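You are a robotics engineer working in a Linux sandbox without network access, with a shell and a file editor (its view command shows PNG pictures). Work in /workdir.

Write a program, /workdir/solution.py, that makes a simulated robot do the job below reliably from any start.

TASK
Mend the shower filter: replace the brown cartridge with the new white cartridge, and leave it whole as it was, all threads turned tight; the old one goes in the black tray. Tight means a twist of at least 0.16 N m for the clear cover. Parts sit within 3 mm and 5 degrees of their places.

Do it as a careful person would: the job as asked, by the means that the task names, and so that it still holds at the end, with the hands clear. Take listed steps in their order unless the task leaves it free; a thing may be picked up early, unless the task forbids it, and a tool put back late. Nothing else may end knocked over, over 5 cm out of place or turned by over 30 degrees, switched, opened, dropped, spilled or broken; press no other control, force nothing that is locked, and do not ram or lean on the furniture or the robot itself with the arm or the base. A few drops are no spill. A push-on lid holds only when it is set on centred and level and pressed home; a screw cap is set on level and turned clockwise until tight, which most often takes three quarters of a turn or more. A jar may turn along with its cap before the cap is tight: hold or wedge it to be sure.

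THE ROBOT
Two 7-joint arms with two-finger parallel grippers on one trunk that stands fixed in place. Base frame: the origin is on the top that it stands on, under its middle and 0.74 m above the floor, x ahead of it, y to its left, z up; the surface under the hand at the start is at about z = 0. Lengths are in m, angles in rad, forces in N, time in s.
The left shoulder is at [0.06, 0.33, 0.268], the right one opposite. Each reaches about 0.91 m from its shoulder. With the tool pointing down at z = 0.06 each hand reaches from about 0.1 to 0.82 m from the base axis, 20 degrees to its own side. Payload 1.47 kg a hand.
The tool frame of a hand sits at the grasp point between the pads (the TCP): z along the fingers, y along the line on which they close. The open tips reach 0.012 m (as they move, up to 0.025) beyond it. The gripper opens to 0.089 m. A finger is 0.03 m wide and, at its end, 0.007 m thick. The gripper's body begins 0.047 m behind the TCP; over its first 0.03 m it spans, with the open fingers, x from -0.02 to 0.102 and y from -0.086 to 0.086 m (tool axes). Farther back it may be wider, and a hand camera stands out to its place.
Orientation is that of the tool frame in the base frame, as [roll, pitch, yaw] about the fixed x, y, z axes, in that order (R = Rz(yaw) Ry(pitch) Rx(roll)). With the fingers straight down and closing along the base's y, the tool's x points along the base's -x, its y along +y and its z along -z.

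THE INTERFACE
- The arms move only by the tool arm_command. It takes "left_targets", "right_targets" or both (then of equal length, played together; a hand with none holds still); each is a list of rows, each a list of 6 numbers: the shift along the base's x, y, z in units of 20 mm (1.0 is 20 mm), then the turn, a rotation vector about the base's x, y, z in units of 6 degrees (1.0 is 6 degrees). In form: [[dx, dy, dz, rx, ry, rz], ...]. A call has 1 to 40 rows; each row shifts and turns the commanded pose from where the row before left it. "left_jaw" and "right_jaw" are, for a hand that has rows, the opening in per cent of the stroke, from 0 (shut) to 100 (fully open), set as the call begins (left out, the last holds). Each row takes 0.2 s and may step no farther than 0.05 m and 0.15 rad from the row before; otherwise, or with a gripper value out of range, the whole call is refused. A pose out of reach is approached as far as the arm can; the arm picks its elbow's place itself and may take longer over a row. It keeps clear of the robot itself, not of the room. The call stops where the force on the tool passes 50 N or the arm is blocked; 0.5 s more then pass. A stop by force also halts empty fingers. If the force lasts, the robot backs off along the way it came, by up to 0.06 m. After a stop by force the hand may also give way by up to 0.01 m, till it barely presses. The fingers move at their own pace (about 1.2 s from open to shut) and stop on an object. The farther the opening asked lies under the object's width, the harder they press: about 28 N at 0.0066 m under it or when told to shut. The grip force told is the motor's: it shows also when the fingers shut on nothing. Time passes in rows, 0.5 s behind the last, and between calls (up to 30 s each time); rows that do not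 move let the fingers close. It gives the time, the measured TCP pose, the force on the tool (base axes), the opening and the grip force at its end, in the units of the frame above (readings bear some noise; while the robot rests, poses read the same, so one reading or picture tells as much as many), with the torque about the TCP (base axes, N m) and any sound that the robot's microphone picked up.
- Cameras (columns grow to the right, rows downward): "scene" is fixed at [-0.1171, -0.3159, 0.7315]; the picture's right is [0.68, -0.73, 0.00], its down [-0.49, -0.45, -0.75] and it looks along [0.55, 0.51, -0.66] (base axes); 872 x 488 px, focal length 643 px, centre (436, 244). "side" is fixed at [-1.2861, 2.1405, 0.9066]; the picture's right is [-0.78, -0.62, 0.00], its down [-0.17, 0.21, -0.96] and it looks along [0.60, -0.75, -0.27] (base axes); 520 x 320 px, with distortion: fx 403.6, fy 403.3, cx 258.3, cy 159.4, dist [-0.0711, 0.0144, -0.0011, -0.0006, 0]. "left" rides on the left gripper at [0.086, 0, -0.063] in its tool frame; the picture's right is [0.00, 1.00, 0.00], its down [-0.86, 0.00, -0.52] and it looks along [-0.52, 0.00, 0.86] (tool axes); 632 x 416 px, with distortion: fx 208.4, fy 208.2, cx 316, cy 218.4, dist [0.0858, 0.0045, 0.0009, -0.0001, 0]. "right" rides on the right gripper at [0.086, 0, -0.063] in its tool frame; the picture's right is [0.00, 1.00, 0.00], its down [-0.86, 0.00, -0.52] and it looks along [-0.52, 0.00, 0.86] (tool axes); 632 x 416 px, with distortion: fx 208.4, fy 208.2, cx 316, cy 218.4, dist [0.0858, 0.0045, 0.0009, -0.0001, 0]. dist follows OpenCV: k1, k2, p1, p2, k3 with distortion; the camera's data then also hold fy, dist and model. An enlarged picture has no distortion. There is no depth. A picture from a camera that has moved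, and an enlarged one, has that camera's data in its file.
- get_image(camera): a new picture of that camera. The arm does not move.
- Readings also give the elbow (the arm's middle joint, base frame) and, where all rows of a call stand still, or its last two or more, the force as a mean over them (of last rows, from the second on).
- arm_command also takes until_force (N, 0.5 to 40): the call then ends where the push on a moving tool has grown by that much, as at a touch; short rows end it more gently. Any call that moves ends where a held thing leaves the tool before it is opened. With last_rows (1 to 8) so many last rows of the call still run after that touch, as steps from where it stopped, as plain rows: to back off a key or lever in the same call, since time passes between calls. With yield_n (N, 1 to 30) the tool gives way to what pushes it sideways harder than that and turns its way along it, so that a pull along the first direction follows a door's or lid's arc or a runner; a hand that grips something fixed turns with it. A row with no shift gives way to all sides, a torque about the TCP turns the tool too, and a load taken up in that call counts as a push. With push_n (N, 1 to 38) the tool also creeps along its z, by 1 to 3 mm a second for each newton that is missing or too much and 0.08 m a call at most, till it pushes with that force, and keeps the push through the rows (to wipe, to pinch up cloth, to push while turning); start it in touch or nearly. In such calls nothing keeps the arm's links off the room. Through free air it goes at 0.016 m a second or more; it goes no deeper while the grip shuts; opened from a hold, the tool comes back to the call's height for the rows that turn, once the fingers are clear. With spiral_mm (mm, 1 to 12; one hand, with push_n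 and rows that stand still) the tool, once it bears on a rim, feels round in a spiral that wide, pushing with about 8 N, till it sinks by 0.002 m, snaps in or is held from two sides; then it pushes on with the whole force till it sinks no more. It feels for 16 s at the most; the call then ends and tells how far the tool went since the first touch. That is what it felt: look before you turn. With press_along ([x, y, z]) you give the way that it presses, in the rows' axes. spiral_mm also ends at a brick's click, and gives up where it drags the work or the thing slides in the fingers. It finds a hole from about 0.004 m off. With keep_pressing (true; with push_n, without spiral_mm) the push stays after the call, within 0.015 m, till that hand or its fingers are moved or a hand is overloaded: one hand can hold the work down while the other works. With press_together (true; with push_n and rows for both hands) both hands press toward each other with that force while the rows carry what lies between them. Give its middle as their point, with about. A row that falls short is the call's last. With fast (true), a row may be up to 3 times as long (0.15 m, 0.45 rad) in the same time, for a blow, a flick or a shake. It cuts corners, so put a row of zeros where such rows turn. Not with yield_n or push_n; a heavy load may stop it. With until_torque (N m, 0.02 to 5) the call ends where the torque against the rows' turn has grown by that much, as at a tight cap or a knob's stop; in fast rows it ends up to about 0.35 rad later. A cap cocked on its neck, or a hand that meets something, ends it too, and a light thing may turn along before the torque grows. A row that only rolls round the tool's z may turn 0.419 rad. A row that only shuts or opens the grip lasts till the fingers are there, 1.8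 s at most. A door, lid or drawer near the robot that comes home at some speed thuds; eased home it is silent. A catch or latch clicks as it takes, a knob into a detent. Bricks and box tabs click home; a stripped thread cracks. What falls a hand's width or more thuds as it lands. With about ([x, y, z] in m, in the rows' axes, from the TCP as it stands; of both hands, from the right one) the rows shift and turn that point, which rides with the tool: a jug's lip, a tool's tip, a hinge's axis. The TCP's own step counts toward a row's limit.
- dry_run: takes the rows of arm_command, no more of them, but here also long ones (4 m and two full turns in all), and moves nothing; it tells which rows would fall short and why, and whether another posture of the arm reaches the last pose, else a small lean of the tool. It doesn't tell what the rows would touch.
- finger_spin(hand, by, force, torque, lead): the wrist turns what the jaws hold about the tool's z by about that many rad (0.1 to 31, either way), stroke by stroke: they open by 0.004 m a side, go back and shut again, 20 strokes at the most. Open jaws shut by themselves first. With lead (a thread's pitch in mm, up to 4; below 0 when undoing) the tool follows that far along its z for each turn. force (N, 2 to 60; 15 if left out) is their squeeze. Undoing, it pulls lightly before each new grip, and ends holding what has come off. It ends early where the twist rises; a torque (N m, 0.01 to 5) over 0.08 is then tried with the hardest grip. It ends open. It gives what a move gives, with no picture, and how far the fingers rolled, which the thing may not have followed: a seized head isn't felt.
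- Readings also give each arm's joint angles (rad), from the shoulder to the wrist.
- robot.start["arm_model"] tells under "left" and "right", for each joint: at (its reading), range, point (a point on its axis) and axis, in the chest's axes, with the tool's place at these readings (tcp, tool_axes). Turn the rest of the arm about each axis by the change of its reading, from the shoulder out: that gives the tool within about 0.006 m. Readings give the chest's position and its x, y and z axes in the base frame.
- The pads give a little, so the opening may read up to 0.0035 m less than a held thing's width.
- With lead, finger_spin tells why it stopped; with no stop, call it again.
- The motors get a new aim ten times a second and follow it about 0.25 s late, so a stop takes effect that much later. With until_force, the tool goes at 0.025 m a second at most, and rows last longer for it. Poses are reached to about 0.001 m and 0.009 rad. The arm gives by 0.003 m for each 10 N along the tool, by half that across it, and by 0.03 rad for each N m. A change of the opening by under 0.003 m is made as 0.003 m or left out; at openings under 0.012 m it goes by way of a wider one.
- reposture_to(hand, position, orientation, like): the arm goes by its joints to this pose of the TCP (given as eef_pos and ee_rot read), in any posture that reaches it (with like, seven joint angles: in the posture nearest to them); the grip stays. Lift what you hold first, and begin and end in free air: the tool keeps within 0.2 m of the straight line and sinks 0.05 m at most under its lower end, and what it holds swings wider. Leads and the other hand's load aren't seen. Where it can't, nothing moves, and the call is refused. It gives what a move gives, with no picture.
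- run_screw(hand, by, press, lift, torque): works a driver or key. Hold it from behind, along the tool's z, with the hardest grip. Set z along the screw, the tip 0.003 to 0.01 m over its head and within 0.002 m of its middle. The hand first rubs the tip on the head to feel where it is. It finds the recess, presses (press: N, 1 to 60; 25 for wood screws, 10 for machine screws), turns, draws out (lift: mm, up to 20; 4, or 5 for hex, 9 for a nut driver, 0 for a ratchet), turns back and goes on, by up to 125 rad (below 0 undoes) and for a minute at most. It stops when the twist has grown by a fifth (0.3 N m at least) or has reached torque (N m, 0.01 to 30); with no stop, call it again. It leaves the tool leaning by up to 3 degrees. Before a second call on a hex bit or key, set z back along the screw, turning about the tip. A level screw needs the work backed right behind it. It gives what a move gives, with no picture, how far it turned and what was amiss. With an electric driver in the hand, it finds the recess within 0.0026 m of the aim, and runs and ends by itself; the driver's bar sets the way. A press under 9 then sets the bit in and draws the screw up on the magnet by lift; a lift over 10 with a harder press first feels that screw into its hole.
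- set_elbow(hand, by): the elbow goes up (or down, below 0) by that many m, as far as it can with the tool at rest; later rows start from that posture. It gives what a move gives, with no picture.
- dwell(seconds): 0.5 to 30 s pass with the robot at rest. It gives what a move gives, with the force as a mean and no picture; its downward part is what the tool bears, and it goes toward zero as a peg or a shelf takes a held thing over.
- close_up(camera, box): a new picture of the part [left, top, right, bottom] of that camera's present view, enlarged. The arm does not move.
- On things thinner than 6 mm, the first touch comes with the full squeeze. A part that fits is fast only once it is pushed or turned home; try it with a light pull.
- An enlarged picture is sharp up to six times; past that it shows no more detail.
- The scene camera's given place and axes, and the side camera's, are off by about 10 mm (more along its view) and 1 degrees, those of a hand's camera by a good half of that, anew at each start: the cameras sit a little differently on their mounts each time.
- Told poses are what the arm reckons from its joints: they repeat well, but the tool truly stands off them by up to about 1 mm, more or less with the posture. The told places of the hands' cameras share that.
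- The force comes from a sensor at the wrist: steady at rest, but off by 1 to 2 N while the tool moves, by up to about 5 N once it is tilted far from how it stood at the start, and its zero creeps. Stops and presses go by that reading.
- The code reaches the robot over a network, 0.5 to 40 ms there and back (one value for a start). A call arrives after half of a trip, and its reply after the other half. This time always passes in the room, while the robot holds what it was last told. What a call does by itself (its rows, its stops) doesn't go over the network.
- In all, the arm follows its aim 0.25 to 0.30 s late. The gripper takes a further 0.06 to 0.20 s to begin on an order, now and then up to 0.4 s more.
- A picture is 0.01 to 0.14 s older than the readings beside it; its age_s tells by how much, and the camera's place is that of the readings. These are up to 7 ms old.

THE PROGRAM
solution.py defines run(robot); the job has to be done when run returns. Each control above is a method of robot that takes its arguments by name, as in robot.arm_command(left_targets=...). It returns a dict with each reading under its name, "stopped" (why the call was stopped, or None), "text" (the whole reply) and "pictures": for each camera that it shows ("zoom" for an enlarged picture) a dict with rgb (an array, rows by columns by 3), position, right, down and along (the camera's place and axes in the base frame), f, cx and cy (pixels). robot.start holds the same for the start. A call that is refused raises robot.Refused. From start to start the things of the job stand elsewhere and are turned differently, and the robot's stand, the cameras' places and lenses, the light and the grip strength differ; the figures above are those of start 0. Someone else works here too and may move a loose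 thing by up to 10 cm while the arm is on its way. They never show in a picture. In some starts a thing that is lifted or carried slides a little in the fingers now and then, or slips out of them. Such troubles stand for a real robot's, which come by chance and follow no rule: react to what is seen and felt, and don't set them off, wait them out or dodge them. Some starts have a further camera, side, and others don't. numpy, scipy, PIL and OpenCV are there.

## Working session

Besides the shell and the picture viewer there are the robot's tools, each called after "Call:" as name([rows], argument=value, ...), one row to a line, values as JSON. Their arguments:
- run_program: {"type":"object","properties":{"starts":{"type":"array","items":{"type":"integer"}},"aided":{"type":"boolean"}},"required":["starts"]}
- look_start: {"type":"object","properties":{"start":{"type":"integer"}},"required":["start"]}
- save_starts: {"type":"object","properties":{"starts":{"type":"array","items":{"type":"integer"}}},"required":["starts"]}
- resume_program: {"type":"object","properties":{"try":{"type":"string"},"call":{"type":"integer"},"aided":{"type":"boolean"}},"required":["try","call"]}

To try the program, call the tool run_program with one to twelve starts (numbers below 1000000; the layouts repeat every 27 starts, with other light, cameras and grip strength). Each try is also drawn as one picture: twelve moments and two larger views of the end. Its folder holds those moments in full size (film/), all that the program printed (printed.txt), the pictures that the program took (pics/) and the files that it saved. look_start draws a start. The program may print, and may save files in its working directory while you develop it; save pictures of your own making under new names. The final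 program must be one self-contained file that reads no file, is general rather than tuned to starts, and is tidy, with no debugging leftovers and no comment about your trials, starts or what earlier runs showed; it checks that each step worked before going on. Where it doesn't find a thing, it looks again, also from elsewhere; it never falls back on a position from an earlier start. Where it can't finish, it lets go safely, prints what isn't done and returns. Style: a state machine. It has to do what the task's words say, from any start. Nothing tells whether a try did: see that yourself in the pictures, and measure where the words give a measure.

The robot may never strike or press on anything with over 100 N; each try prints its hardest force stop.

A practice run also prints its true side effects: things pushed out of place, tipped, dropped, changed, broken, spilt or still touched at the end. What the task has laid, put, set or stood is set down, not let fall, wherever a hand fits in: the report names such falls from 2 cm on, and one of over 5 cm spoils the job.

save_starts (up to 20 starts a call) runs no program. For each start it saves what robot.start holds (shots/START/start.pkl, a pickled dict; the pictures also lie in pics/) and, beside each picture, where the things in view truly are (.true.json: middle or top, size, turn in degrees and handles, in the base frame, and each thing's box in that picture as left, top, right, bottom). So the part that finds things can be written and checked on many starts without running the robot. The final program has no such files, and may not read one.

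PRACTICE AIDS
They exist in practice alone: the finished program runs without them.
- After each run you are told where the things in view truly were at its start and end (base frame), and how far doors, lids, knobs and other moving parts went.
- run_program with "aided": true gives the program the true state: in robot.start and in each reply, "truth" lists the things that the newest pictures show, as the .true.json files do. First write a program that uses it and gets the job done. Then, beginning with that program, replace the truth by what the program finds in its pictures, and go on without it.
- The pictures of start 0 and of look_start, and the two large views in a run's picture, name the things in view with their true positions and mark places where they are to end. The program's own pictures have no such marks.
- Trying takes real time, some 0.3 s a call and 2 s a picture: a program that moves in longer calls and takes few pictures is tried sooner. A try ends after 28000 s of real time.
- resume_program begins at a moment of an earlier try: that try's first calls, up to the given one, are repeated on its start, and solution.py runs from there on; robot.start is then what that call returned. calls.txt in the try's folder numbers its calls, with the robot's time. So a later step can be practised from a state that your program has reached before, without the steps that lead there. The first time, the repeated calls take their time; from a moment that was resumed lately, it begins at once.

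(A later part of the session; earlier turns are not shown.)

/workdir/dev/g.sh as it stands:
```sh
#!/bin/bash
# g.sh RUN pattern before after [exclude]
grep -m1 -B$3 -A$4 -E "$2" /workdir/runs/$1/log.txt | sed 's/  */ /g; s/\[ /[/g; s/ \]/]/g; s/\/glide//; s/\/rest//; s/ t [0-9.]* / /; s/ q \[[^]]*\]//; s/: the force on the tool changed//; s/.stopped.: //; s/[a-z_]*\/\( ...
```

```bash
cd /workdir/dev; cat src/p3.py
```

```text
# --------------------------------------------------------------------- job

ORDER = (NEW, SIEVE, SEAL, COVER)
PUSH_FITS = {NEW: 22, SEAL: 8}  # the push that the grip gives them; the finger tips do the rest
HOLDS = {SEAL: (0.066, 0.040), OLD: (0.054, 0.049)}  # height and width of what the helper grips
HEADINGS = np.arange(-180, 180, 10) * DEG
CRUISE = 0.15             # height at which fingers and loads pass over all parts
REACH = 0.65              # how far from under its shoulder a hand works from above
LOOKOUT = 0.36            # height at which the hands pass over the leaflet
LOOKOUTS = [(0.27, 0.2, 0), (0.45, 0.2, 180), (0.36, 0.3, -90), (0.36, 0.12, -135),
            (0.52, 0.3, -120), (0.22, 0.3, -45)]  # x, y and heading of the left hand
PLACING_LEANS = -76 * DEG, 52 * DEG
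COVER_OPENING = 0.08
THREAD = 3 * 2 * np.pi    # turn of the cover from free to seated
THREAD_RISE = 0.009
THREAD_DRAG = 0.13        # the most that the thread's friction adds to the twist under a firm push
TIGHT, AIMED_TWIST = 0.16, 0.21
FIRM_PUSH, LIGHT_PUSH = 36, 10  # the table's friction under these holds the body still


class State(Enum):
    SURVEY = auto()
    DECIDE = auto()
    CALIBRATE = auto()
    LOOSEN = auto()
    UNSCREW = auto()
    PULL = auto()
    PICK = auto()
    PARK = auto()
    DISCARD = auto()
    FIT = auto()
    PRESS = auto()
    SCREW = auto()
    TIGHTEN = auto()
    CHECK = auto()
    RECOVER = auto()
    SEARCH = auto()
    FINISH = auto()
    DONE = auto()


def grip_poses(thing, heading, lean=0.0, like=None):
    """Tool poses over a part, with the part lifted, and at the part; it may be gripped like another kind."""
    part, axes, axis = PARTS[like or thing.kind], hand_axes(heading, lean), thing.axes[:, 2]
    athwart = axes[:, 2] - (axes[:, 2] @ axis) * axis
    tips = thing.foot + axis * min(part.grip_at + 0.015 * norm(athwart), part.height - 0.006) + 0.004 * athwart
    tcp = tips - axes[:, 2] * tip_reach(part.grip_width)
    return [(tcp + Z * rise, axes) for rise in (max(CRUISE - tips[2], 0.04), CRUISE - thing.bottom, 0)]


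def righting_lean(axis):
    """The lean of the hand that turns an axis, given in tool axes, upward."""
    return np.arctan2(-axis[0], -axis[2])


def can_right(lean):
    """Whether a part that needs this lean can be set down so nearly upright that it stands."""
    return abs(lean - np.clip(lean, *PLACING_LEANS)) < 15 * DEG


def place_poses(load, spot, heading, lying=False):
    """Tool poses that hold a load beside a spot, over it and on it: upright, or else lying."""
    lean = righting_lean(load.axes[:, 2])
    upright = can_right(lean) and not lying
    axes = hand_axes(heading, np.clip(lean, *PLACING_LEANS) if upright else lean - np.copysign(np.pi / 2, lean))
    held, over = load.moved(0, axes), at_height(spot, CRUISE)
    base = at_height(held.foot if upright else held.middle, held.bottom)
    return [(point - base, axes) for point in (over + 0.025 * turn(Z, heading) @ X, over, spot)]


def hold_poses(foot, kind, heading, dip):
    """The helper's way in from the side to what it grips while a part is pulled."""
    height, width = HOLDS[kind]
    axes = hand_axes(heading, dip - np.pi / 2)
    tcp = at_height(foot, height) + axes[:, 2] * (0.008 - tip_reach(width))
    aside = tcp - 0.05 * axes[:, 2]
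    return [(aside + 0.1 * Z - 0.04 * axes[:, 2], axes), (aside, axes), (tcp, axes)]


class Job:
    """The state machine; each state is the method of its name and returns the next state."""

    def __init__(self, robot):
        readings = dict(robot.start)
        self.arms = [Arm(robot, side, readings) for side in ("left", "right")]
        self.arm, self.worker = self.arms[0], None
        self.scene = Scene(self.arms)
        self.things, self.stack = self.scene.things, self.scene.stack
        self.planner = Planner(self.arms, self.things)
        self.part = None     # the part in work
        self.lost = None     # the thing to search for
        self.seated = True   # whether the top part of the stack is known to be home
        self.afresh = False  # whether the part in work is to be put down and taken anew
        self.twist = 0.0     # with which the cover was tightened
        self.discarded = self.checked = False
        self.setbacks = Counter()

    def run(self):
        state = State.SURVEY
        while state is not State.DONE:
            try:
                state = getattr(self, state.name.lower())()
            except (Stuck, self.arm.robot.Refused) as trouble:
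                print(f"{state.name.lower()}: {trouble}")
                state = self.set_back(state, trouble)
        print(self.report())

    def set_back(self, state, trouble):
        if state is State.FINISH:
            return State.DONE
        self.setbacks[state, self.part] += 1
        count = self.setbacks[state, self.part]
        if isinstance(trouble, Lost):
            self.lost, self.afresh = trouble.thing.kind, False
            self.things[self.lost] = trouble.thing
        elif isinstance(trouble, NoWay):
            self.worker = self.helper if self.worker and count % 2 == 0 else self.worker
        elif state in (State.FIT, State.SCREW) or state is State.PRESS and self.part != NEW:
            self.afresh = count % 2 == 0
        return State.RECOVER if count <= (1 if state in (State.SURVEY, State.SEARCH) else 5) else State.FINISH

    def report(self):
        if self.checked:
            return f"Done: the cartridge is replaced and the cover tightened with at least {self.twist:.2f} N m."
        left = [f"the {name} is not fitted" for name in ORDER if name not in self.stack or NEW not in self.stack]
        left += [] if self.scrapped() else [f"the {OLD} is not in the {SCRAP}"]
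        left += [] if self.twist >= TIGHT else [f"the {COVER} is not tightened"]
        return "Not done: " + "; ".join(left or ["the result is not confirmed"]) + "."

    def scrapped(self):
        return OLD in self.things and OLD not in self.stack and self.things[SCRAP].covers(self.things[OLD].middle)

    def astray(self, name):
        """Whether a loose part has to be moved before the work goes on."""
        thing = self.things[name]
        if name == OLD:  # one that has fallen into its tray is still set down there properly
            return not self.scrapped() or not self.discarded and self.setbacks[State.PICK, OLD] < 2
        gap = self.things[BODY].distance(at_height(thing.middle, 0.02)) - PARTS[name].radius
        return thing.fallen or gap < 0.012 or self.things[SCRAP].covers(thing.middle)

    # States.

    def survey(self):
        """Find the things from above and share out the work between the hands."""
        for arm in self.arms:
            arm.rise(max(LOOKOUT - arm.tcp[2], 0.0))
        views = []
        for x, y, heading in LOOKOUTS:
            for arm in self.arms:
                with suppress(NoWay):
                    self.look_from(arm, np.array([x, y * arm.outward, LOOKOUT]), heading * DEG * arm.outward)
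                views.append(self.scene.look(arm))
            missing = self.scene.discover(views) if len(views) > 2 else BODY
            if not missing:
                self.arm = self.worker = min(self.arms, key=lambda arm: norm(self.things[NEW].foot - arm.shoulder))
                self.stand_by(self.helper)
                return State.DECIDE
        raise Stuck(f"the {missing} is nowhere to be seen")

    def decide(self):
        """Choose the next step, its part and its hand from where the parts are."""
        if self.lost:
            return State.SEARCH
        wanted = ORDER[min(len(self.stack), 3)]
        if self.arm.load:
            self.part = self.arm.load.kind
            ready = self.part == wanted and self.scrapped() and self.arm is self.worker and not self.afresh
            return State.DISCARD if self.part == OLD else State.FIT if ready else State.PARK
        strays = [name for name in (*ORDER, OLD) if name not in self.stack and self.astray(name)]
        if strays:
            self.part, state = strays[0], State.PICK
        elif OLD in self.stack or self.afresh and not self.seated:
            self.part = self.stack[-1]
            state = {COVER: State.LOOSEN if self.seated else State.UNSCREW, SIEVE: State.PICK}.get(self.part, State.PULL)
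        elif not self.seated:
            self.part = self.stack[-1]
            state = State.SCREW if self.part == COVER else State.PRESS
        else:
            self.part = wanted
            state = State.PICK if wanted not in self.stack else State.TIGHTEN if self.twist < TIGHT else State.CHECK
        self.use(self.hand_for(self.part))
        return state if self.arm.calibrated else State.CALIBRATE

    def calibrate(self):
        """Find how the camera sits on the hand by viewing the filter from three sides."""
        arm, sightings = self.arm, []
        inward, turns = bearing(arm.shoulder - self.things[BODY].foot), np.linspace(-0.6, 0.6, 5)
        for side in np.array([2.0, 0, -2.0]) * np.copysign(1, wrap(arm.heading - inward)):
            options = [[(at_height(self.things[BODY].foot, 0.17), hand_axes(inward + side + by))] for by in turns]
            with suppress(NoWay):
                self.planner.travel(arm, self.planner.plans(arm, options, rolls=1, bias=5 * np.abs(turns), gap=0.015))
                sightings.append(self.scene.locate(arm, BODY))
        if len(sightings) < 2:
            raise NoWay("the hand cannot get round the filter")
        self.scene.calibrate(arm, sightings)
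        return State.DECIDE

    def loosen(self):
        """Break the cover loose while pressing the filter onto the table."""
        arm = self.arm
        zero = self.clamp_cover(self.sweep()[0])
        for step in range(12):
            arm.spin(5 * DEG, 0.045, push_n=FIRM_PUSH, keep_pressing=True)
            if step >= 3 and zero - arm.twist < 0.15:
                arm.ease()
                return State.UNSCREW
        arm.ease()
        arm.spin(-60 * DEG, 0.1)
        raise Stuck("the filter turns along with its cover")

    def unscrew(self):
        """Turn the cover until it lifts off without the filter's weight."""
        arm, (low, high) = self.arm, self.sweep()
        if not self.seated:
            self.take_cover(low)
        turned = THREAD * min((self.things[COVER].foot[2] - PARTS[COVER].seat) / THREAD_RISE, 1)
        while turned < 2 * THREAD:
            zero = self.regrip(low, THREAD_RISE * min(turned / THREAD, 1))
            arm.spin(high - low, push_n=LIGHT_PUSH)
            arm.ease()
            turned += high - low
            if turned > THREAD + 1.0:
                standing = arm.tcp
                arm.rise(0.008, pace=0.004)
                arm.rest(3)
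                if zero - arm.push < 2.5:
                    self.scene.shift(BODY, at_height(standing - self.things[BODY].foot, 0))
                    self.things[COVER].foot = at_height(arm.tcp, PARTS[COVER].seat + THREAD_RISE + 0.008)
                    self.lift(COVER)
                    return State.DECIDE
                arm.feel(standing - 0.004 * Z, 3.0, pace=0.002)
        raise Stuck("the cover does not come off")

    def pull(self):
        """Pull the top part out of its push fit while the helper holds what is under it."""
        arm, helper, name = self.arm, self.helper, self.part
        for _ in range(3):
            planned = self.things[BODY].foot
            heading, dip, lean = self.team_up(name)
            if norm(self.scene.locate(arm, name).group[0].foot - planned) < 0.012:
                break
            self.stand_by(helper)
        else:
            raise Stuck("the filter does not stay in one place")
        helper.jaw(HOLDS[name][1] + 0.022)
        for tcp, axes in hold_poses(self.things[BODY].foot, name, heading, dip)[1:]:
            if not helper.feel(tcp, 6.0, axes):
                raise Stuck("the helper meets something on its way")
        helper.grip(HOLDS[name][1], BODY)
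        sighting = self.scene.sight(arm, self.scene.group(name))
        if sighting.fit > CLEAR:
            self.scene.note(sighting.group)
        self.grasp(name, heading, lean)
        self.lift(name)
        self.withdraw(helper)
        return State.DECIDE

    def pick(self):
        """Take up a loose part, with the fingers as nearly along its axis as there is room for."""
        name, thing = self.part, self.things[self.part]
        either_end = thing.fallen and name in (OLD, NEW)  # by its stem like the old one, or else by its drum
        like = (OLD, NEW)[self.setbacks[State.PICK, name] % 2] if either_end else name
        leans = (0, -10, 10) if name in (SIEVE, SEAL) else (0, -10, 10, -20, 20, -35)
        leans = range(-55, 30, 5) if thing.tilt > 0.1 else leans
        turns = (0, np.pi) if np.sin(thing.tilt) > 0.1 else HEADINGS

        def ways():
            along = bearing(self.things[name].axes[:, 2]) if len(turns) == 2 else 0
            return [(along + by, lean * DEG, like) for by, lean in product(turns, leans)]

        slants = np.array([righting_lean(thing.axes[:, 2] @ hand_axes(*way[:2])) for way in ways()])
        index = self.approach(name, lambda: [grip_poses(self.things[name], *way) for way in ways()],
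                              PARTS[like].grip_width + 0.022, bias=8 * (np.abs(slants) + ~can_right(slants)),
                              rolls=48 if len(turns) == 2 else 12)
        self.afresh |= thing.fallen
        self.grasp(name, *ways()[index])
        self.lift(name)
        return State.DECIDE

    def park(self):
        """Put the held part on a free spot near the filter."""
        for _ in range(3):
            plans, spots = self.parking()
            plan = self.planner.travel(self.arm, plans)
            self.scene.review(self.arm)
            if self.room_at(spots[plan.option]) > -0.01:
                self.set_down(spots[plan.option])
                return State.DECIDE
        raise Stuck(f"there is no room for the {self.part}")

    def discard(self):
        """Put the old cartridge in the black tray, or else where the other hand can take it."""
        if not self.reaches(self.arm, SCRAP):
            return State.PARK
        ways = list(product(HEADINGS, (False, True)))
        self.approach(SCRAP, lambda: [place_poses(self.arm.load, self.things[SCRAP].foot + Z * TRAY_FLOOR, *way)
                                      for way in ways], bias=[20 * lying for _, lying in ways])
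        self.set_down(self.things[SCRAP].foot + Z * TRAY_FLOOR)
        self.discarded = True
        return State.DECIDE

    def fit(self):
        """Lower the held part onto the filter until it is engaged."""
        arm, name, part = self.arm, self.part, PARTS[self.part]

        def poses(height, heading):
            return place_poses(arm.load, at_height(self.scene.carrier(name).axis_at(part.mouth), height), heading)

        heading = HEADINGS[self.approach(BODY, lambda: [poses(part.seat, h) for h in HEADINGS])]
        self.scene.inspect(arm)
        arm.settle(*poses(part.mouth + 0.008, heading)[-1], within=0.0005)
< truncated lines 314-365 >
...ts[-2]
        if self.twist < TIGHT:
            raise Stuck("the cover does not get tight")
        return State.DECIDE

    def check(self):
        """See that the old cartridge is in its tray and the filter stands closed."""
        for name in (OLD, BODY):
            self.use(self.worker if name == BODY else self.hand_for(name))
            self.view_from_above(name)
        self.checked = self.scrapped()
        return State.FINISH if self.checked else State.DECIDE

    def recover(self):
        """Get both hands free and up after a setback."""
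        self.back_off(self.arm)
        if not self.worker:
            return State.SURVEY
        self.withdraw(self.planner.other(self.arm))
        return State.DECIDE

    def search(self):
        """Look for a lost thing from its last place, and then from farther and farther round it."""
        name, last = self.lost, self.things[self.lost]
        places = [(last.middle, self.arm.heading + by) for by in (0, 2)]
        places += [(spot, 2.0 * i) for i, spot in enumerate(sorted(grid(WORKPLACE[0], (0.22, 0.44), 0.21),
                                                                   key=lambda spot: norm(spot - last.middle)))]
        for spot, heading in places:
            with suppress(NoWay):
                self.use(self.arm if norm((spot - self.arm.shoulder)[:2]) < REACH else self.planner.other(self.arm))
                self.look_from(self.arm, at_height(spot, 0.22), heading, or_higher=(0.07, 0.14))
                self.arm.spread(self.arm.opening if self.arm.load else STROKE)
                if self.scene.seek(self.arm, name):
                    self.lost, self.seated = None, self.seated and name not in self.stack
                    return State.DECIDE
        raise Stuck(f"the {name} is nowhere to be seen")

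    def finish(self):
        """Put down what is held and take the hands away."""
        self.back_off(self.arm)
        with suppress(Stuck):
            self.withdraw(self.planner.other(self.arm))
            if self.arm.load:
                self.park()
        if self.arm.load:
            self.arm.feel(at_height(self.arm.tcp, 0))
            self.release()
        self.stand_by(self.arm)
        return State.DONE

    # Choices.

    @property
    def helper(self):
        return self.planner.other(self.worker)

    def reaches(self, arm, *names):
        return all(norm((self.things[name].foot - arm.shoulder)[:2]) < REACH for name in names)

    def hand_for(self, name):
        if name in self.stack:
            return self.worker
        if name == OLD and self.reaches(self.helper, OLD, SCRAP) and not self.reaches(self.worker, SCRAP):
            return self.helper
        return self.worker if self.reaches(self.worker, name) else self.helper

    def sweep(self):
        """The widest range of headings through which the worker can turn on the cover."""
        cover = Thing(COVER, at_height(self.things[BODY].foot, 0.02))
        headings = bearing(self.arm.shoulder - cover.foot) + np.linspace(-2.7, 2.7, 37)
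        plans = self.planner.plans(self.arm, [grip_poses(cover, h)[::2] for h in headings], rolls=1,
                                   opening=COVER_OPENING, touching=self.scene.names(BODY), gap=0.012)
        clear = np.unique([plan.option for plan in plans])
        run = max(np.split(clear, np.flatnonzero(np.diff(clear) > 1) + 1), key=len)
        if len(run) < 8:
            raise NoWay("there is no room to turn the cover")
        return headings[run[0]], headings[run[-1]]

    def team_plans(self, name):
        """Ways, best first, in which the helper holds the filter and the worker grips a part on it."""
        home, touching, teams = self.things[BODY].foot, self.scene.names(BODY), []
        sides = np.array(list(product(range(-180, 180, 5), (12, 17, 22)))) * DEG
        leans = np.array([0, 6, 11, 16]) * DEG
        over_tray = bearing(self.things[SCRAP].foot - home)
        worker, helper = self.worker.unloaded(), self.helper.unloaded()
        holds = self.planner.plans(helper, [hold_poses(home, name, *side) for side in sides], rolls=48,
                                   bias=[abs(wrap(heading - over_tray)) + 5 * dip for heading, dip in sides],
                                   other_q=np.zeros(7), opening=HOLDS[name][1] + 0.022, touching=touching)
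        for hold in takewhile(lambda _: len(teams) < 40, holds):
            options = [grip_poses(self.things[name], sides[hold.option][0], lean) for lean in leans]
            grips = self.planner.plans(worker, options, bias=10 * leans, other_q=hold.postures[[0, 2, 2]],
                                       opening=PARTS[name].grip_width + 0.022, touching=touching)
            teams += [(sides[hold.option], hold, leans[grip.option], grip) for grip in grips[:1]]
        if not teams:
            raise NoWay("the hands cannot both get at the filter")
        return sorted(teams, key=lambda team: team[1].cost + team[3].cost)

    def room_at(self, spot):
        """By how much a spot has more room than a part and the hand that takes it need."""
        wanted = {LEAFLET: 0.06, SCRAP: 0.04, SPARES: 0.04, SIEVE: 0.055, SEAL: 0.055, BODY: 0.06}
        room = []
        for name, thing in self.things.items():
            gap = thing.distance(at_height(spot, max(thing.middle[2], 0.01)))
            if name in TRAYS:
                gap = (np.abs((spot - thing.foot) @ thing.axes)[:2] - TRAYS[name][:2]).max()
                gap = abs(gap + TRAY_WALL / 2) if name == SPARES else gap
            room.append(gap - wanted.get(name, 0.085))
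        return min(room)

    def parking(self):
        """Plans to stand the load on free spots that leave the helper's way open, and their spots."""
        arm, other, home = self.arm, self.planner.other(self.arm), self.things[BODY].foot
        hull = cv2.convexHull(np.float32(self.planner.landmarks()[:, :2] * 1000))
        spots = [home + (x, y, 0) for x, y in product(np.arange(-0.3, 0.31, 0.02), repeat=2)]
        spots = [at_height(s, self.scene.floor(s)) for s in spots
                 if cv2.pointPolygonTest(hull, tuple(s[:2] * 1000), True) > 10 and self.room_at(s) > 0]
        taker = other if self.part == OLD else self.worker
        spots = [s for s in spots if norm((s - taker.shoulder)[:2]) < REACH - 0.03]
        cost = np.array([20 * norm(s - home) - 60 * min(self.room_at(s), 0.02) for s in spots])
        for name in set(HOLDS) & set(self.stack):
            middles, radii, _ = self.helper.unloaded().balls(self.team_plans(name)[0][1].postures, STROKE)
            cost += [15 * ((Thing(self.part, s).distance(middles) - radii).min() < 0.03) for s in spots]
        options = [(cost[i], spots[i], h) for i in np.argsort(cost)[:60] for h in HEADINGS[::3]]
        if not options:
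            raise NoWay(f"there is no room for the {self.part}")
        cost, spots, _ = zip(*options)
        context = {"touching": [self.part], "opening": PARTS[self.part].grip_width + 0.022}
        for lying in (False, True):
            poses, bias = [place_poses(arm.load, spot, heading, lying) for _, spot, heading in options], np.array(cost)
            placed = [arm.load.moved(*run[-1]) for run in poses]
            if placed[0].fallen:  # it should lie so that it can be taken at a slant and stood up
                grips = [grip_poses(thing, bearing(thing.axes[:, 2]), -45 * DEG) for thing in placed]
                bias[[plan.option for plan in self.planner.plans(arm.unloaded(), grips, gap=0.015, **context)]] -= 10
            plans = self.planner.plans(arm, poses, bias=bias, **context)
            if plans:
                break
        return plans, spots

    # Moves that the states share.

    def use(self, arm):
        if arm is not self.arm:
            self.stand_by(self.arm)
            self.arm = arm

    def look_from(self, arm, tcp, heading, or_higher=()):
        ways = list(product(np.linspace(-0.9, 0.9, 7), (0, *or_higher)))
        options = [[(tcp + Z * rise, hand_axes(heading + by))] for by, rise in ways]
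        self.planner.travel(arm, self.planner.plans(arm, options, bias=np.abs(ways) @ (5, 40), gap=0.015))

    def view_from_above(self, name):
        self.look_from(self.arm, at_height(self.things[name].middle, CRUISE + 0.025), self.arm.heading, (0.1, 0.2))
        self.scene.locate(self.arm, name)

    def team_up(self, name):
        """Bring both hands near a mounted part; tell their heading, the helper's dip and the worker's lean."""
        teams = self.team_plans(name)
        for (heading, dip), hold, lean, grip in teams[7 * self.setbacks[State.PULL, name] % len(teams)::4]:
            with suppress(NoWay):
                self.planner.travel(self.worker, [grip])
                self.planner.travel(self.helper, [hold])
                return heading, dip, lean
        raise NoWay("the hands cannot both get at the filter")

    def stand_by(self, arm):
        tcp = at_height(arm.shoulder + (0.27, 0.15 * arm.outward, 0), LOOKOUT + 0.02)
        if norm(arm.tcp - tcp) > 0.01:
            self.look_from(arm, tcp, -arm.outward * np.pi / 2)

    def back_off(self, arm):
        """Let go of what is not carried, and rise over all parts."""
        arm.ease()
        if not arm.load and arm.read("finger_force") > 5:
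            arm.jaw(arm.opening + 0.018)
        lowest = arm.carried().bottom if arm.load else arm.tcp[2] - 0.025
        if lowest < CRUISE - 0.005:
            arm.rise(CRUISE - lowest, pace=0.01)

    def withdraw(self, arm):
        """Let go of the filter, if the hand is at it, and leave the way it came."""
        if arm.tcp[2] < CRUISE:
            arm.jaw(max(arm.opening, 0.07))
            arm.glide(arm.tcp - 0.05 * arm.axes[:, 2], pace=0.01)
            arm.glide(arm.tcp + 0.1 * Z - 0.04 * arm.axes[:, 2])
        self.stand_by(arm)

    def approach(self, name, options, opening=None, **choice):
        """Go over a thing by one of the options and see it there; tell which option it was."""
        arm = self.arm
        for _ in range(4):
            planned, touching = self.things[name].middle, self.scene.names(name)
            plans = (self.planner.plans(arm, options(), opening=opening, touching=touching, **choice)
                     or self.planner.plans(arm, options(), opening=opening, touching=[*touching, *TURNED], **choice))
            plan = self.planner.travel(arm, plans)
            arm.spread(opening or arm.opening)
            self.scene.locate(arm, name)
            if norm(self.things[name].middle - planned) < 0.012:
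                return plan.option
        raise Stuck(f"the {name} does not stay in one place")

    def grasp(self, name, heading, lean=0.0, like=None, deeper=0.0):
        """Close the hand on a part; tell the twist on the wrist just before."""
        arm, width = self.arm, PARTS[like or name].grip_width
        over, _, (tcp, axes) = grip_poses(self.things[name], heading, lean, like)
        arm.spread(width + 0.022)
        arm.settle(*over)
        if not arm.feel(tcp - deeper * Z, axes=axes):
            raise Stuck(f"the fingers meet something over the {name}")
        zero = arm.twist
        arm.grip(width, name)
        return zero

    def lift(self, name):
        arm = self.arm
        arm.take(self.things.pop(name))
        if name in self.stack:
            self.stack.remove(name)
            self.seated = True
            arm.rise(PARTS[name].mouth + 0.005 - arm.carried().foot[2], pace=0.004)
        arm.rise(CRUISE - arm.carried().bottom, pace=0.015)

    def release(self):
        arm, thing = self.arm, self.arm.carried()
        self.things[thing.kind], arm.load = thing, None
        arm.jaw(PARTS[thing.kind].grip_width + 0.014)
        arm.rise(CRUISE + 0.025 - arm.tcp[2], pace=0.015)

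    def set_down(self, spot):
        arm, name = self.arm, self.part
        self.scene.inspect(arm)
        _, over, (tcp, axes) = place_poses(arm.load, spot, arm.heading, lying=arm.carried().tilt > 1)
        arm.settle(*over)
        if not arm.feel(tcp + 0.012 * Z):
            raise Stuck(f"the {name} meets something on its way down")
        if arm.feel(tcp - 0.012 * Z, 3.0, pace=0.002):
            raise Stuck(f"nothing bears the {name}")
        self.release()
        self.afresh = False
        if not self.things[name].fallen:
            self.things[name] = Thing(name, spot)
        self.view_from_above(name)

    def touch_top(self, name, firmly=False):
        """Press on the top part of the stack, astride the stem, and feel whether it is down on its seat."""
        arm, part, thing = self.arm, PARTS[name], self.things[name]
        top = part.seat + (DRUM if name == NEW else part.height) + tip_reach(0.018)
        arm.jaw(0.018)
        arm.settle(at_height(thing.foot + thing.axes[:, 2] * part.height, CRUISE + 0.025), hand_axes(arm.heading), 0.001)
        arm.feel(at_height(arm.tcp, top - 0.006), pace=0.003)
        if firmly:
            arm.bear(top - 0.006, FIRM_PUSH)
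            arm.ease()
            arm.rise(0.004)
            arm.feel(at_height(arm.tcp, top - 0.006), pace=0.002)
        proud = arm.tcp[2] - top
        arm.rise(CRUISE + 0.025 - arm.tcp[2])
        if proud < -0.004:
            self.stack.remove(name)
            self.seated = True
            raise Lost(thing, "is not on the filter")
        self.seated = proud < 0.002
        self.things[name] = Thing(name, thing.axis_at(part.seat + (0 if self.seated else proud)), thing.axes)
        if not self.seated:
            raise Stuck(f"the {name} stands {proud * 1000:.0f} mm over its seat")

    def take_cover(self, heading, deeper=0.0):
        self.approach(COVER, lambda: [grip_poses(self.things[COVER], heading)], COVER_OPENING)
        return self.grasp(COVER, heading, deeper=deeper)

    def clamp_cover(self, heading):
        """Take the cover deep in the hand and press on it; tell the twist on the free wrist."""
        zero = self.take_cover(heading, deeper=0.015)
        self.arm.bear(self.arm.tcp[2] - 0.02, FIRM_PUSH - 8)
        self.arm.rest(3, push_n=FIRM_PUSH, keep_pressing=True)
        return zero

    def regrip(self, heading, rise):
        """Swing the open hand back round the cover; tell the force on the free hand."""
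        arm = self.arm
        inward = bearing(arm.shoulder - arm.tcp)
        cover = Thing(COVER, at_height(arm.tcp, PARTS[COVER].seat + rise))
        arm.jaw(0.076)
        arm.glide(*grip_poses(cover, arm.heading)[-1], pace=0.01)
        arm.spin(wrap(heading - inward) - wrap(arm.heading - inward))
        arm.settle(*grip_poses(cover, heading)[-1])
        zero = arm.push
        arm.grip(PARTS[COVER].grip_width, COVER)
        return zero

    def let_cover_go(self):
        self.scene.shift(BODY, at_height(self.arm.tcp - self.things[COVER].foot, 0))
        self.arm.jaw(0.076)
        self.arm.rise(CRUISE + 0.025 - self.arm.tcp[2])


def run(robot):
    Job(robot).run()
```

```bash
cd /workdir/dev; ./g.sh 027_start23 "pick: the white cartridge slipped" 22 6; echo ------; ./g.sh 027_start23 "pull: the seal slipped" 12 4; echo -----; ./g.sh 027_start23 "no proper grip on the seal" 16 3
```

```text
 #461 set_down/feel l [0.4873 0.3189 0.1059] F [-0.4 0. 0.9] Mz -0.01 w 0.0116 27.7 {'row 3 ( '}
 #462 release/jaw l [0.4873 0.3188 0.1058] F [-0.4 -0.3 0.4] Mz -0.01 w 0.026 0.1 
 #463 release/rise l [0.4869 0.3189 0.1752] F [-0.3 -0.2 0.4] Mz -0.02 w 0.026 0.0 
 #464 view_from_above/travel/swing l [0.4866 0.3193 0.1744] F [-0.2 -0.1 0.5] Mz -0.02 w 0.026 0.0 
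 T brown cartridge [0.488, 0.32, 0.054] 75.0 0
 #465 view_from_above/review/look get_image
 V sift 25 1.46 1.13 0.94 0.88 brown e[-0.8 -0.1 -0.5] tilt 0/0
 V sight fit 0.87 brown e[-0.5 -0.4 -0.5] tilt 0/0 
 #467 stand_by/travel/swing l [0.3295 0.4797 0.3804] F [-0.3 -0.2 0.4] Mz -0.02 w 0.026 0.0 
STATE pick white cartridge right cpu 107
 #468 pick/travel/swing r [0.4881 -0.1288 0.1741] F [0.5 0.1 -0.9] Mz 0.03 w 0.026 0.1 
 #469 spread/jaw r [0.4881 -0.1288 0.1741] F [0.7 0.2 -0.9] Mz 0.03 w 0.062 0.0 
 #470 approach/review/look get_image
 V sift 25 0.95 0.66 0.36 -0.20 white e[0.6 1.3 -0.5] tilt 0/0
 V sight fit 0.75 white e[-0. 1.2 -0.5] tilt 0/0 
 #472 grasp/settle r [0.4839 -0.1172 0.1743] F [0. -0.2 -0.4] Mz 0.02 w 0.062 0.2 
 #473 grasp/feel r [0.4844 -0.1168 0.0742] F [0.1 0.2 -0.6] Mz 0.02 w 0.062 0.0 
 #474 grip/jaw r [0.4848 -0.1167 0.0752] F [-0.1 0.1 1.8] Mz 0.04 w 0.0396 27.4 
 #475 lift/rise r [0.4844 -0.117 0.2199] F [0. 0.1 -0.8] Mz 0.02 w 0.022 1.1 {'row 10 d): the held thing left the tool', 'heard': 'thud'}
 #476 lift/rise r [0.4844 -0.117 0.2198] F [-0.2 0.2 -0.9] Mz 0.02 w 0.0 23.0 
pick: the white cartridge slipped from the fingers
STATE recover white cartridge right cpu 107
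 #477 back_off/jaw r [0.4844 -0.117 0.2198] F [0.2 0.1 -0.9] Mz 0.02 w 0.018 0.0 
STATE search white cartridge right cpu 107
 #478 search/travel/swing r [0.4838 -0.1175 0.2902] F [0.2 -0.1 -0.5] Mz 0.03 w 0.018 0.1 
 #479 spread/jaw r [0.4838 -0.1176 0.2907] F [0.2 -0.1 -0.5] Mz 0.03 w 0.0884 0.1 
 #480 search/review/look get_image
------
 #152 pull/jaw l [0.4562 0.1929 0.188] F [-0.4 2.5 -0.5] Mz -0.13 w 0.062 0.2 
 #153 pull/feel l [0.4765 0.1581 0.0809] F [-0.5 2.6 -0.3] Mz -0.13 w 0.062 0.1 
 #154 pull/feel l [0.5014 0.1146 0.069] F [-0.5 2.4 -0.5] Mz -0.12 w 0.062 0.0 
 #155 grip/jaw l [0.5012 0.1146 0.0692] F [-0.7 2.6 -0.4] Mz -0.13 w 0.0396 27.3 
 V sight fit 0.76 filte e[-0.3 0.6] yaw -1 seal e[-0.5 -0.5 -0.] tilt 0/0
 #157 spread/jaw r [0.5088 0.1005 0.175] F [0.4 0.2 0.2] Mz 0.02 w 0.0488 0.1 
 #158 grasp/settle r [0.5118 0.0992 0.1747] F [0.4 0. -0.4] Mz 0.03 w 0.0488 0.0 
 #159 grasp/feel r [0.5119 0.0993 0.12] F [0.4 -0.1 0.3] Mz 0.02 w 0.0488 0.0 
 #160 grip/jaw r [0.5119 0.0994 0.1204] F [0.6 -0.2 -0.1] Mz 0.03 w 0.026 28.1 
 #161 lift/rise r [0.5121 0.0998 0.1432] F [0.4 -0.1 0.] Mz 0.03 w 0.0 9.9 {'row 6 (): the held thing left the tool;'}
 #162 lift/rise r [0.5121 0.0998 0.1432] F [0.6 -0.4 -0.2] Mz 0.02 w 0.0 23.0 
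pull: the seal slipped from the fingers
STATE recover seal right cpu 44
 #163 back_off/jaw r [0.5121 0.0998 0.1431] F [0.5 -0.4 -0.2] Mz 0.03 w 0.018 0.0 
 #164 back_off/rise r [0.5123 0.0995 0.1754] F [0.5 -0.3 0.2] Mz 0.01 w 0.018 0.0 
 #165 withdraw/jaw l [0.5014 0.1153 0.069] F [-0.5 2.5 -0.3] Mz -0.13 w 0.0704 0.0 
-----
 V sift 300 0.98 0.61 0.52 0.52 filte e[-0. 1.3] yaw -3
 V sight fit 0.67 filte e[0.2 0.9] yaw -0 sieve e[-0.3 1.1 -0.] tilt 1/0
 #605 touch_top/jaw r [0.5169 0.1025 0.1743] F [0.4 0.2 -0.1] Mz 0.02 w 0.018 0.1 
 #606 touch_top/feel r [0.517 0.1031 0.1173] F [0.1 -0.4 0.2] Mz 0.03 w 0.018 0.0 {'row 21 d): the force on the tool change'}
 #607 touch_top/feel r [0.5169 0.1031 0.1173] F [-0.1 -0.5 0.5] Mz 0.03 w 0.018 0.0 {'row 2 ()'}
 #608 touch_top/rise r [0.5164 0.1026 0.1744] F [-0.1 -0.2 -0.5] Mz 0.01 w 0.018 0.0 
STATE pick seal right cpu 120
 #609 pick/travel/swing r [0.3912 0.1431 0.1761] F [0.2 0.1 -0.5] Mz 0.02 w 0.018 0.0 
 #610 spread/jaw r [0.3921 0.1432 0.1755] F [-0.1 0.1 -0.6] Mz 0.01 w 0.0488 0.0 
 #611 approach/review/look get_image
 V sift 25 1.54 1.39 1.11 0.84 seal e[-0.6 0.7 -0.] tilt 0/0
 V sight fit 0.96 seal e[-0. 0.5 -0.] tilt 0/0 
 #613 grasp/feel r [0.3917 0.143 0.0268] F [0.2 0.1 -0.4] Mz 0.02 w 0.0488 0.0 
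 #614 grip/jaw r [0.3916 0.1429 0.0276] F [0. 0.1 -0.4] Mz 0.01 w 0.0 22.9 
pick: the right hand has no proper grip on the seal
STATE recover seal right cpu 120
 #615 back_off/jaw r [0.3916 0.1429 0.0275] F [0.2 0. -0.5] Mz 0.01 w 0.018 0.0 
 #616 back_off/rise r [0.3921 0.1427 0.1739] F [0.4 -0.1 -0.5] Mz 0.01 w 0.018 0.0 
```

```bash
cd /workdir/dev; ./g.sh 027_start23 "no proper grip on the seal" 0 16; ls /workdir/runs/027_start23; cat /workdir/runs/027_start23/printed.txt | tail -20
```

```text
pick: the right hand has no proper grip on the seal
STATE recover seal right cpu 120
 #615 back_off/jaw r [0.3916 0.1429 0.0275] F [0.2 0. -0.5] Mz 0.01 w 0.018 0.0 
 #616 back_off/rise r [0.3921 0.1427 0.1739] F [0.4 -0.1 -0.5] Mz 0.01 w 0.018 0.0 
STATE pick seal right cpu 120
 #617 pick/travel/swing r [0.3922 0.1432 0.1755] F [0.7 -0.3 -0.7] Mz 0.01 w 0.018 0.2 
 #618 spread/jaw r [0.3922 0.1431 0.1754] F [0.7 -0.2 -0.8] Mz 0.01 w 0.0488 0.1 
 T red seal [0.354, 0.181, 0.005] 90.0 0
 #619 approach/review/look get_image
 V sift 25 0.03 -0.10 -0.10 seal e[25.2 -19.6 0.] tilt 0/0
 V sift 1849 1.60 1.59 0.77 0.38 seal e[-0.7 1.6 0.] tilt 0/0
 V sight fit 0.97 seal e[-0.3 1.5 0.] tilt 0/0 
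 #621 pick/travel/swing r [0.3537 0.1824 0.1753] F [0.2 0. -0.6] Mz 0.02 w 0.0488 0.1 
 #622 approach/review/look get_image
 V sift 25 1.57 1.53 1.40 0.88 seal e[-0.9 0.6 -0.] tilt 0/0
calls.txt
film
film.png
log.txt
pics
printed.txt
record.pkl
solution.py
INJECTED drop cover park/set_down/settle/glide [0.4126 0.0422 0.1496]
park: the cover slipped from the fingers
pull: the seal slipped from the fingers
INJECTED drop sieve park/travel/swing [0.5111 0.1028 0.1499]
park: the sieve slipped from the fingers
INJECTED drop brown cartridge pull/withdraw/glide [0.5133 0.1046 0.1494]
park: the brown cartridge slipped from the fingers
pick: the brown cartridge is not at its place
pick: the white cartridge slipped from the fingers
pick: the right hand has no proper grip on the seal
Done: the cartridge is replaced and the cover tightened with at least 0.24 N m.
SUMMARY calls 794 pictures 270 setbacks {('PARK', 'cover'): 1, ('PULL', 'seal'): 1, ('PARK', 'sieve'): 1, ('PARK', 'brown cartridge'): 1, ('PICK', 'brown cartridge'): 1, ('PICK', 'white cartridge'): 1, ('PICK', 'seal'): 1} cpu 129
```

```bash
cd /workdir/dev; sed -n 312,368p src/p3.py
```

```text
        self.scene.inspect(arm)
        arm.settle(*poses(part.mouth + 0.008, heading)[-1], within=0.0005)
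        home = poses(part.seat, heading)[-1][0]
        engaged = {COVER: part.seat + THREAD_RISE + 0.002, SEAL: part.mouth + 0.002}.get(name, part.mouth - 0.003)
        arm.feel(home, 3.0, pace=0.002)
        if arm.carried().foot[2] > engaged:
            arm.rest(4, push_n=LIGHT_PUSH, spiral_mm=4, press_along=[0, 0, -1])
            arm.ease()
        if arm.carried().foot[2] < engaged:
            arm.bear(home[2], PUSH_FITS.get(name, 4))
            arm.ease()
            self.scene.inspect(arm)
        height = arm.carried().foot[2]
        if height > engaged:
            raise Stuck(f"the {name} does not go on")
        self.release()
        self.scene.mount(name, part.seat if name == SIEVE else height)
        self.seated = False
        return State.DECIDE

    def press(self):
        """Press the top part home with the finger tips and check its height."""
        name = self.part
        self.approach(name, lambda: [grip_poses(self.things[name], h) for h in HEADINGS],
                      bias=np.abs(wrap(HEADINGS - self.arm.heading - self.setbacks[State.PRESS, name] * np.pi / 2)))
        self.touch_top(name, firmly=name in PUSH_FITS)
        return State.DECIDE

    def screw(self):
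        """Turn the cover down to its seat."""
        arm, (low, high) = self.arm, self.sweep()
        self.take_cover(high)
        for stroke in range(1, int(1.6 * THREAD / (high - low)) + 2):
            stopped = not arm.spin(low - high, push_n=LIGHT_PUSH, until_torque=0.07)
            arm.ease()
            if stopped and stroke * (high - low) > THREAD - 1.0:
                break
            self.regrip(high, THREAD_RISE * max(1 - stroke * (high - low) / THREAD, 0))
        self.let_cover_go()
        self.touch_top(COVER)
        return State.DECIDE

    def tighten(self):
        """Turn the seated cover until the wrist has twice felt the aimed twist."""
        arm, (low, high) = self.arm, self.sweep()
        zero = self.clamp_cover(min(high, (low + high) / 2 + 0.7))
        place, twists = arm.tcp, [0.0, 0.0]
        while len(twists) < 22 and twists[-2] < AIMED_TWIST:
            step = np.r_[at_height(place - arm.tcp, 0), -0.07 * Z] / 2
            arm.rows([step, step, np.zeros(6)], push_n=FIRM_PUSH, keep_pressing=True)
            twists = sorted([*twists, arm.twist - zero - THREAD_DRAG])
        arm.ease()
        self.let_cover_go()
        self.twist = twists[-2]
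        if self.twist < TIGHT:
            raise Stuck("the cover does not get tight")
        return State.DECIDE
```

```bash
cd /workdir/dev; cat src/p2b.py
```

```text
# ------------------------------------------------------------------- scene

# How finely a thing is searched for: the step in m, and the headings in degrees.
SEARCH_STEPS = {BODY: (0.007, range(0, 180, 15)), SCRAP: (0.015, range(0, 180, 10)),
                SPARES: (0.02, range(0, 180, 10)), LEAFLET: (0.025, range(0, 360, 6))}
LIKELY = 0.2  # score in a whole picture from which a place is worth a closer look
CLEAR = 0.36  # share of its outline that lies on edges when a thing is seen where it is expected
SURE = 0.5    # the same for a thing that is searched for
AS_IT_IS = np.zeros((1, 3)), np.eye(3)[None]
ASTRAY = 0.13  # how far round its last place a thing is looked for first


@dataclass
class Sighting:
    fit: float
    view: View
    seen: Thing  # the group's first thing as it appears, with the camera's errors
    group: list


class Scene:
    """What is known of the things, and the ways to renew it from pictures."""

    def __init__(self, arms):
        self.arms = arms
        self.things = {}  # all that is not in a hand
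        self.stack = []   # the parts on the filter's body, from below
        self.whole = {}   # each arm's newest whole picture

    def names(self, name):
        """The names of all that moves along with a thing."""
        return [BODY] + self.stack if name == BODY or name in self.stack else [name]

    def group(self, name):
        return [self.things[n] for n in self.names(name)]

    def note(self, group):
        self.things.update({thing.kind: thing for thing in group})

    def shift(self, name, by):
        self.note([thing.moved(by) for thing in self.group(name)])

    def floor(self, points):
        return TRAY_FLOOR * sum(self.things[name].covers(points) for name in TRAYS)

    def carrier(self, name):
        """The thing on whose axis a part sits in the filter."""
        return self.things[self.stack[0] if name in (SIEVE, SEAL) and self.stack else BODY]

    def mount(self, name, z):
        carrier = self.carrier(name)
        self.things[name] = Thing(name, carrier.axis_at(z), carrier.axes)
        if name not in self.stack:
            self.stack.append(name)

    # Poses in which a thing may be, each as feet, axes and the step between them.

    def resting(self, kind, middle, reach, tilt=0):
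        step, headings = (0.009, range(0, 360, 15)) if tilt == 90 else SEARCH_STEPS.get(kind, (0.006, [0]))
        feet = np.repeat(grid(middle, reach, step), len(headings), 0)
        feet = feet[self.floor(feet) == 0] if kind == BODY else feet
        axes = turn(Z, np.resize(headings, len(feet)) * DEG) @ turn(Y, tilt * DEG)
        if kind in PARTS:
            feet[:, 2] = self.floor(feet) - Thing(kind, np.zeros(3), axes[0]).bottom
        return feet, axes, step

    def perched(self, kind):
        part, random = PARTS[kind], np.random.default_rng(0)
        axes = Rotation.random(100000, random).as_matrix()
        top = part.mouth + max(part.radius, part.height / 2)
        middles = self.things[BODY].foot + random.uniform((-0.05, -0.05, 0.02), (0.05, 0.05, top), (len(axes), 3))
        return middles - axes[:, :, 2] * part.height / 2, axes, 0.011

    def threaded(self, kind):
        carrier, heights = self.carrier(kind), np.arange(PARTS[kind].seat, PARTS[kind].mouth + 0.002, 0.003)
        return np.array([carrier.axis_at(z) for z in heights]), np.array([carrier.axes] * len(heights)), 0.003

    # Pictures.

    def look(self, arm, group=None, hands=True):
        """Take a picture, enlarged on a group of things if one is given."""
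        balls = np.vstack([np.column_stack(a.balls(a.joints)[:2]) for a in self.arms if hands or a is not arm])
        if group is None:
            self.whole[arm] = View(arm, arm.call("get_image", camera=arm.side)["pictures"][arm.side], balls)
            return self.whole[arm]
        box = self.whole[arm].frame(Shape(group, 0.008).edges[:, :3], 0.018)
        return View(arm, arm.robot.close_up(camera=arm.side, box=box)["pictures"]["zoom"], balls)

    def discover(self, views):
        """Find the things in pictures of the whole workplace; tell what is still missing."""
        for name in (LEAFLET, SCRAP, SPARES):
            if name not in self.things:
                score, group = sift(views, [Thing(name, np.zeros(3))], *self.resting(name, *WORKPLACE), count=3)[0]
                if score < LIKELY * len(views):
                    return name
                self.note(group)
        for name, view in product((BODY, NEW), self.whole.values()):
            view.blank(self.things[LEAFLET])
            inside = [OLD, SIEVE, SEAL, COVER] if name == BODY else []
            group = [Thing(name, np.zeros(3))] + [Thing(kind, Z * PARTS[kind].seat) for kind in inside]
            if name not in self.things and self.find(view, group, *(WORKPLACE if inside else (self.things[SPARES].foot, 0.2))):
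                self.stack += inside
        return next((name for name in (BODY, NEW) if name not in self.things), None)

    def sight(self, arm, group, askew=False, view=None):
        """Match a group of things in an enlarged picture; what is inside the filter may lean in it."""
        view, pivot = view or self.look(arm, group), group[0].middle
        inside = [thing.kind for thing in group[1:] if thing.kind != COVER]

        def placed(offsets):
            lean, rotation = Rotation.from_rotvec([(*offsets[6:], 0), offsets[3:6]]).as_matrix()
            return [(thing.moved(0, lean, group[1].foot) if thing.kind in inside else thing)
                    .moved(offsets[:3], rotation, pivot) for thing in group]

        height, tilt = (0.006, 0.1) if askew else (0.0007, 0.005) if arm.calibrated else (0.005, 0.015)
        offsets, fit = view.match(placed, np.array([0.004, 0.004, height, tilt, tilt, 0.12, 0.02, 0.02]))
        return Sighting(fit, view, placed(offsets)[0], placed(offsets * (1, 1, askew, askew, askew, 1, 1, 1)))

    def find(self, view, group, middle, reach=ASTRAY):
        """Find a standing group within some reach of a point; None if it is not seen there."""
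        kind = group[0].kind
        for score, found in sift([view], group, *self.resting(kind, middle, reach), count=4):
            if score > LIKELY and not self.taken(found[0]):
                sighting = self.sight(view.arm, found) if kind in TURNED else Sighting(0.9 * score, view, found[0], found)
                if sighting.fit > SURE:
                    self.note(sighting.group)
                    return sighting
        return None

    def taken(self, thing):
        """Whether the other cartridge is at this one's place."""
        twin = self.things.get({OLD: NEW, NEW: OLD}.get(thing.kind))
        return twin is not None and norm(twin.middle - thing.middle) < 0.02

    def review(self, arm, but=()):
        """Take a whole picture and follow the things in it that have left their places."""
        view = self.look(arm)
        for name in sorted(set(self.things) - {*self.stack, *but}, key=lambda name: (name != LEAFLET, name)):
            shape = Shape(self.group(name), 0.008)
            edging, share = view.edging(shape, *AS_IT_IS, 0.005)
            near = name not in TURNED or norm(self.things[name].foot - view.pose[0]) < 0.4
            if near and share > 0.6 and edging + view.colouring(shape, *AS_IT_IS, hastily=False) < 1.5 * LIKELY * share:
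                self.find(view, self.group(name), self.things[name].foot)
            if name == LEAFLET:
                view.blank(self.things[LEAFLET])
        return view

    def locate(self, arm, name):
        """See a thing at or near its last place."""
        view, group = self.review(arm, but=self.names(name)), self.group(name)
        first, askew = group[0], group[0].tilt > 0.01
        for reach in () if askew else (0.015, ASTRAY) if name in TURNED else (ASTRAY,):
            sighting = self.find(view, group, first.foot, reach)
            if sighting:
                return sighting
        sighting = self.sight(arm, group, askew) if name in TURNED else None
        if not sighting or sighting.fit < CLEAR + 0.1 * askew:
            raise Lost(first, "is not at its place")
        self.note(sighting.group)
        return sighting

    def seek(self, arm, name):
        """Look under the hand for a thing that may have fallen; tell whether it is found."""
        view = self.review(arm, but=self.names(name))
        if name not in PARTS:
            return bool(self.find(view, self.group(name), view.pose[0], 0.27))
        pools = [(self.resting(name, view.pose[0], 0.27, tilt), askew)
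                 for tilt, askew in ((0, False), (90, False), (180, False), (0, True), (90, True))]
        found = []
        for pool, askew in pools + [(self.threaded(name), True), (self.perched(name), True)]:
            for score, group in sift([view], self.group(name), *pool, count=3, askew=askew):
                if score > LIKELY and self.credible(view, group[0]):
                    sighting = self.sight(arm, group, askew)
                    if sighting.fit > CLEAR:
                        sighting = self.sight(arm, sighting.group, askew, sighting.view)
                    if sighting.fit > SURE + 0.1 * askew and self.rests(sighting.group[0]):
                        found.append((sighting.fit + score / 5 - 0.1 * askew, sighting.group[0]))
        if found:
            self.accept(max(found, key=lambda pair: pair[0])[1])
        return bool(found)

    def credible(self, view, thing):
        """Whether a picture shows enough of a part in this pose to tell it from other things."""
        shape = Shape([thing], 0.008)
        if self.taken(thing) or view.edging(shape, *AS_IT_IS, 0.005)[1] < 0.8:
            return False
        if thing.kind == SIEVE:  # seen edge on, it is like any pair of lines
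            return abs(unit(thing.middle - view.pose[0]) @ thing.axes[:, 2]) > 0.3
        return thing.kind in (NEW, COVER) or view.colouring(shape, *AS_IT_IS, hastily=False) > 0.1

    def in_filter(self, thing):
        """Whether a part stands on the axis of what carries it in the filter."""
        part = PARTS[thing.kind]
        return (not thing.fallen and part.seat - 0.004 < thing.foot[2] < part.mouth + 0.004
                and norm(thing.foot - self.carrier(thing.kind).axis_at(thing.foot[2])) < 0.006)

    def level(self, thing):
        """Whether a part stands or lies flat on the table or in a tray."""
        return abs(np.sin(2 * thing.tilt)) < 0.25 and abs(thing.bottom - self.floor(thing.middle)) < 0.008

    def rests(self, thing):
        """Whether something bears a part in this pose."""
        points = Shape([thing], 0.004).outline(thing.middle + X + Y)[0]
        others = [other for other in self.things.values() if other.kind != thing.kind]
        leaning = thing.bottom > -0.006 and min(other.distance(points).min() for other in others) < 0.015
        apart = all(other.distance(thing.middle) > 0 for other in others if other.kind in (BODY, COVER, LEAFLET))
        return apart and (self.level(thing) or leaning)

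    def accept(self, thing):
        """Note where a part has come to rest."""
        name = thing.kind
        if name in (SIEVE, SEAL) and thing.tilt > np.pi / 2:
            thing = thing.moved(0, turn(thing.axes[:, 0], np.pi), thing.middle)
        if self.in_filter(thing):
            self.mount(name, thing.foot[2])
        elif self.level(thing) and not thing.fallen:
            self.things[name] = Thing(name, at_height(thing.middle, self.floor(thing.middle)))
        else:
            self.things[name] = thing

    def inspect(self, arm):
        """See how the held part sits between the fingers, which may have squashed it."""
        held, axes = arm.carried(), arm.axes
        squash = axes @ np.diag([1, arm.opening / PARTS[SEAL].grip_width if held.kind == SEAL else 1, 1]) @ axes.T

        def placed(offsets, form=squash):
            return [held.moved(axes @ offsets[:3], form @ Rotation.from_rotvec(axes[:, :2] @ offsets[3:]).as_matrix(),
                               arm.tcp + 0.015 * axes[:, 2])]

        view = self.look(arm, [held], hands=False)
        offsets, fit = view.match(placed, np.array([0.0015, 0.0007, 0.0015, 0.015, 0.04]))
        for swing in (0, -0.2, 0.2, -0.4, 0.4):
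            slid = view.match(placed, np.array([0.005, 0.0007, 0.005, 0.015, 0.12]), np.array([0, 0, 0, 0, swing]))
            if slid[1] > fit + 0.02:
                offsets, fit = slid
            if fit > SURE + 0.1:
                break
        if fit > CLEAR:
            arm.take(placed(offsets, np.eye(3))[0])

    def calibrate(self, arm, sightings):
        """Correct the camera's mount so that the filter, as seen from several sides, stands upright in one place."""
        rows, wanted = [np.eye(6, 8) / np.repeat([0.005, 0.012], 3)[:, None]], [np.zeros(6)]
        for sighting in sightings:
            (eye, axes), seen = sighting.view.pose, sighting.seen
            for shift, lever, aim, error, noise in ((axes, seen.foot - eye, -np.eye(3, 2), seen.foot, 0.0006),
                                                    (0 * axes, Z, np.zeros((3, 2)), seen.axes[:, 2] - Z, 0.004)):
                rows.append(np.hstack([shift, np.cross(axes.T, lever).T, aim]) / noise)
                wanted.append(-error / noise)
        solution, misfit = np.linalg.lstsq(np.vstack(rows), np.concatenate(wanted), rcond=None)[:2]
        if misfit[0] > 100:
            raise Stuck("the views of the filter disagree")
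        arm.mount, arm.calibrated = solution[:6], True
        self.shift(BODY, at_height(solution[6:], 0) - self.things[BODY].foot)
```

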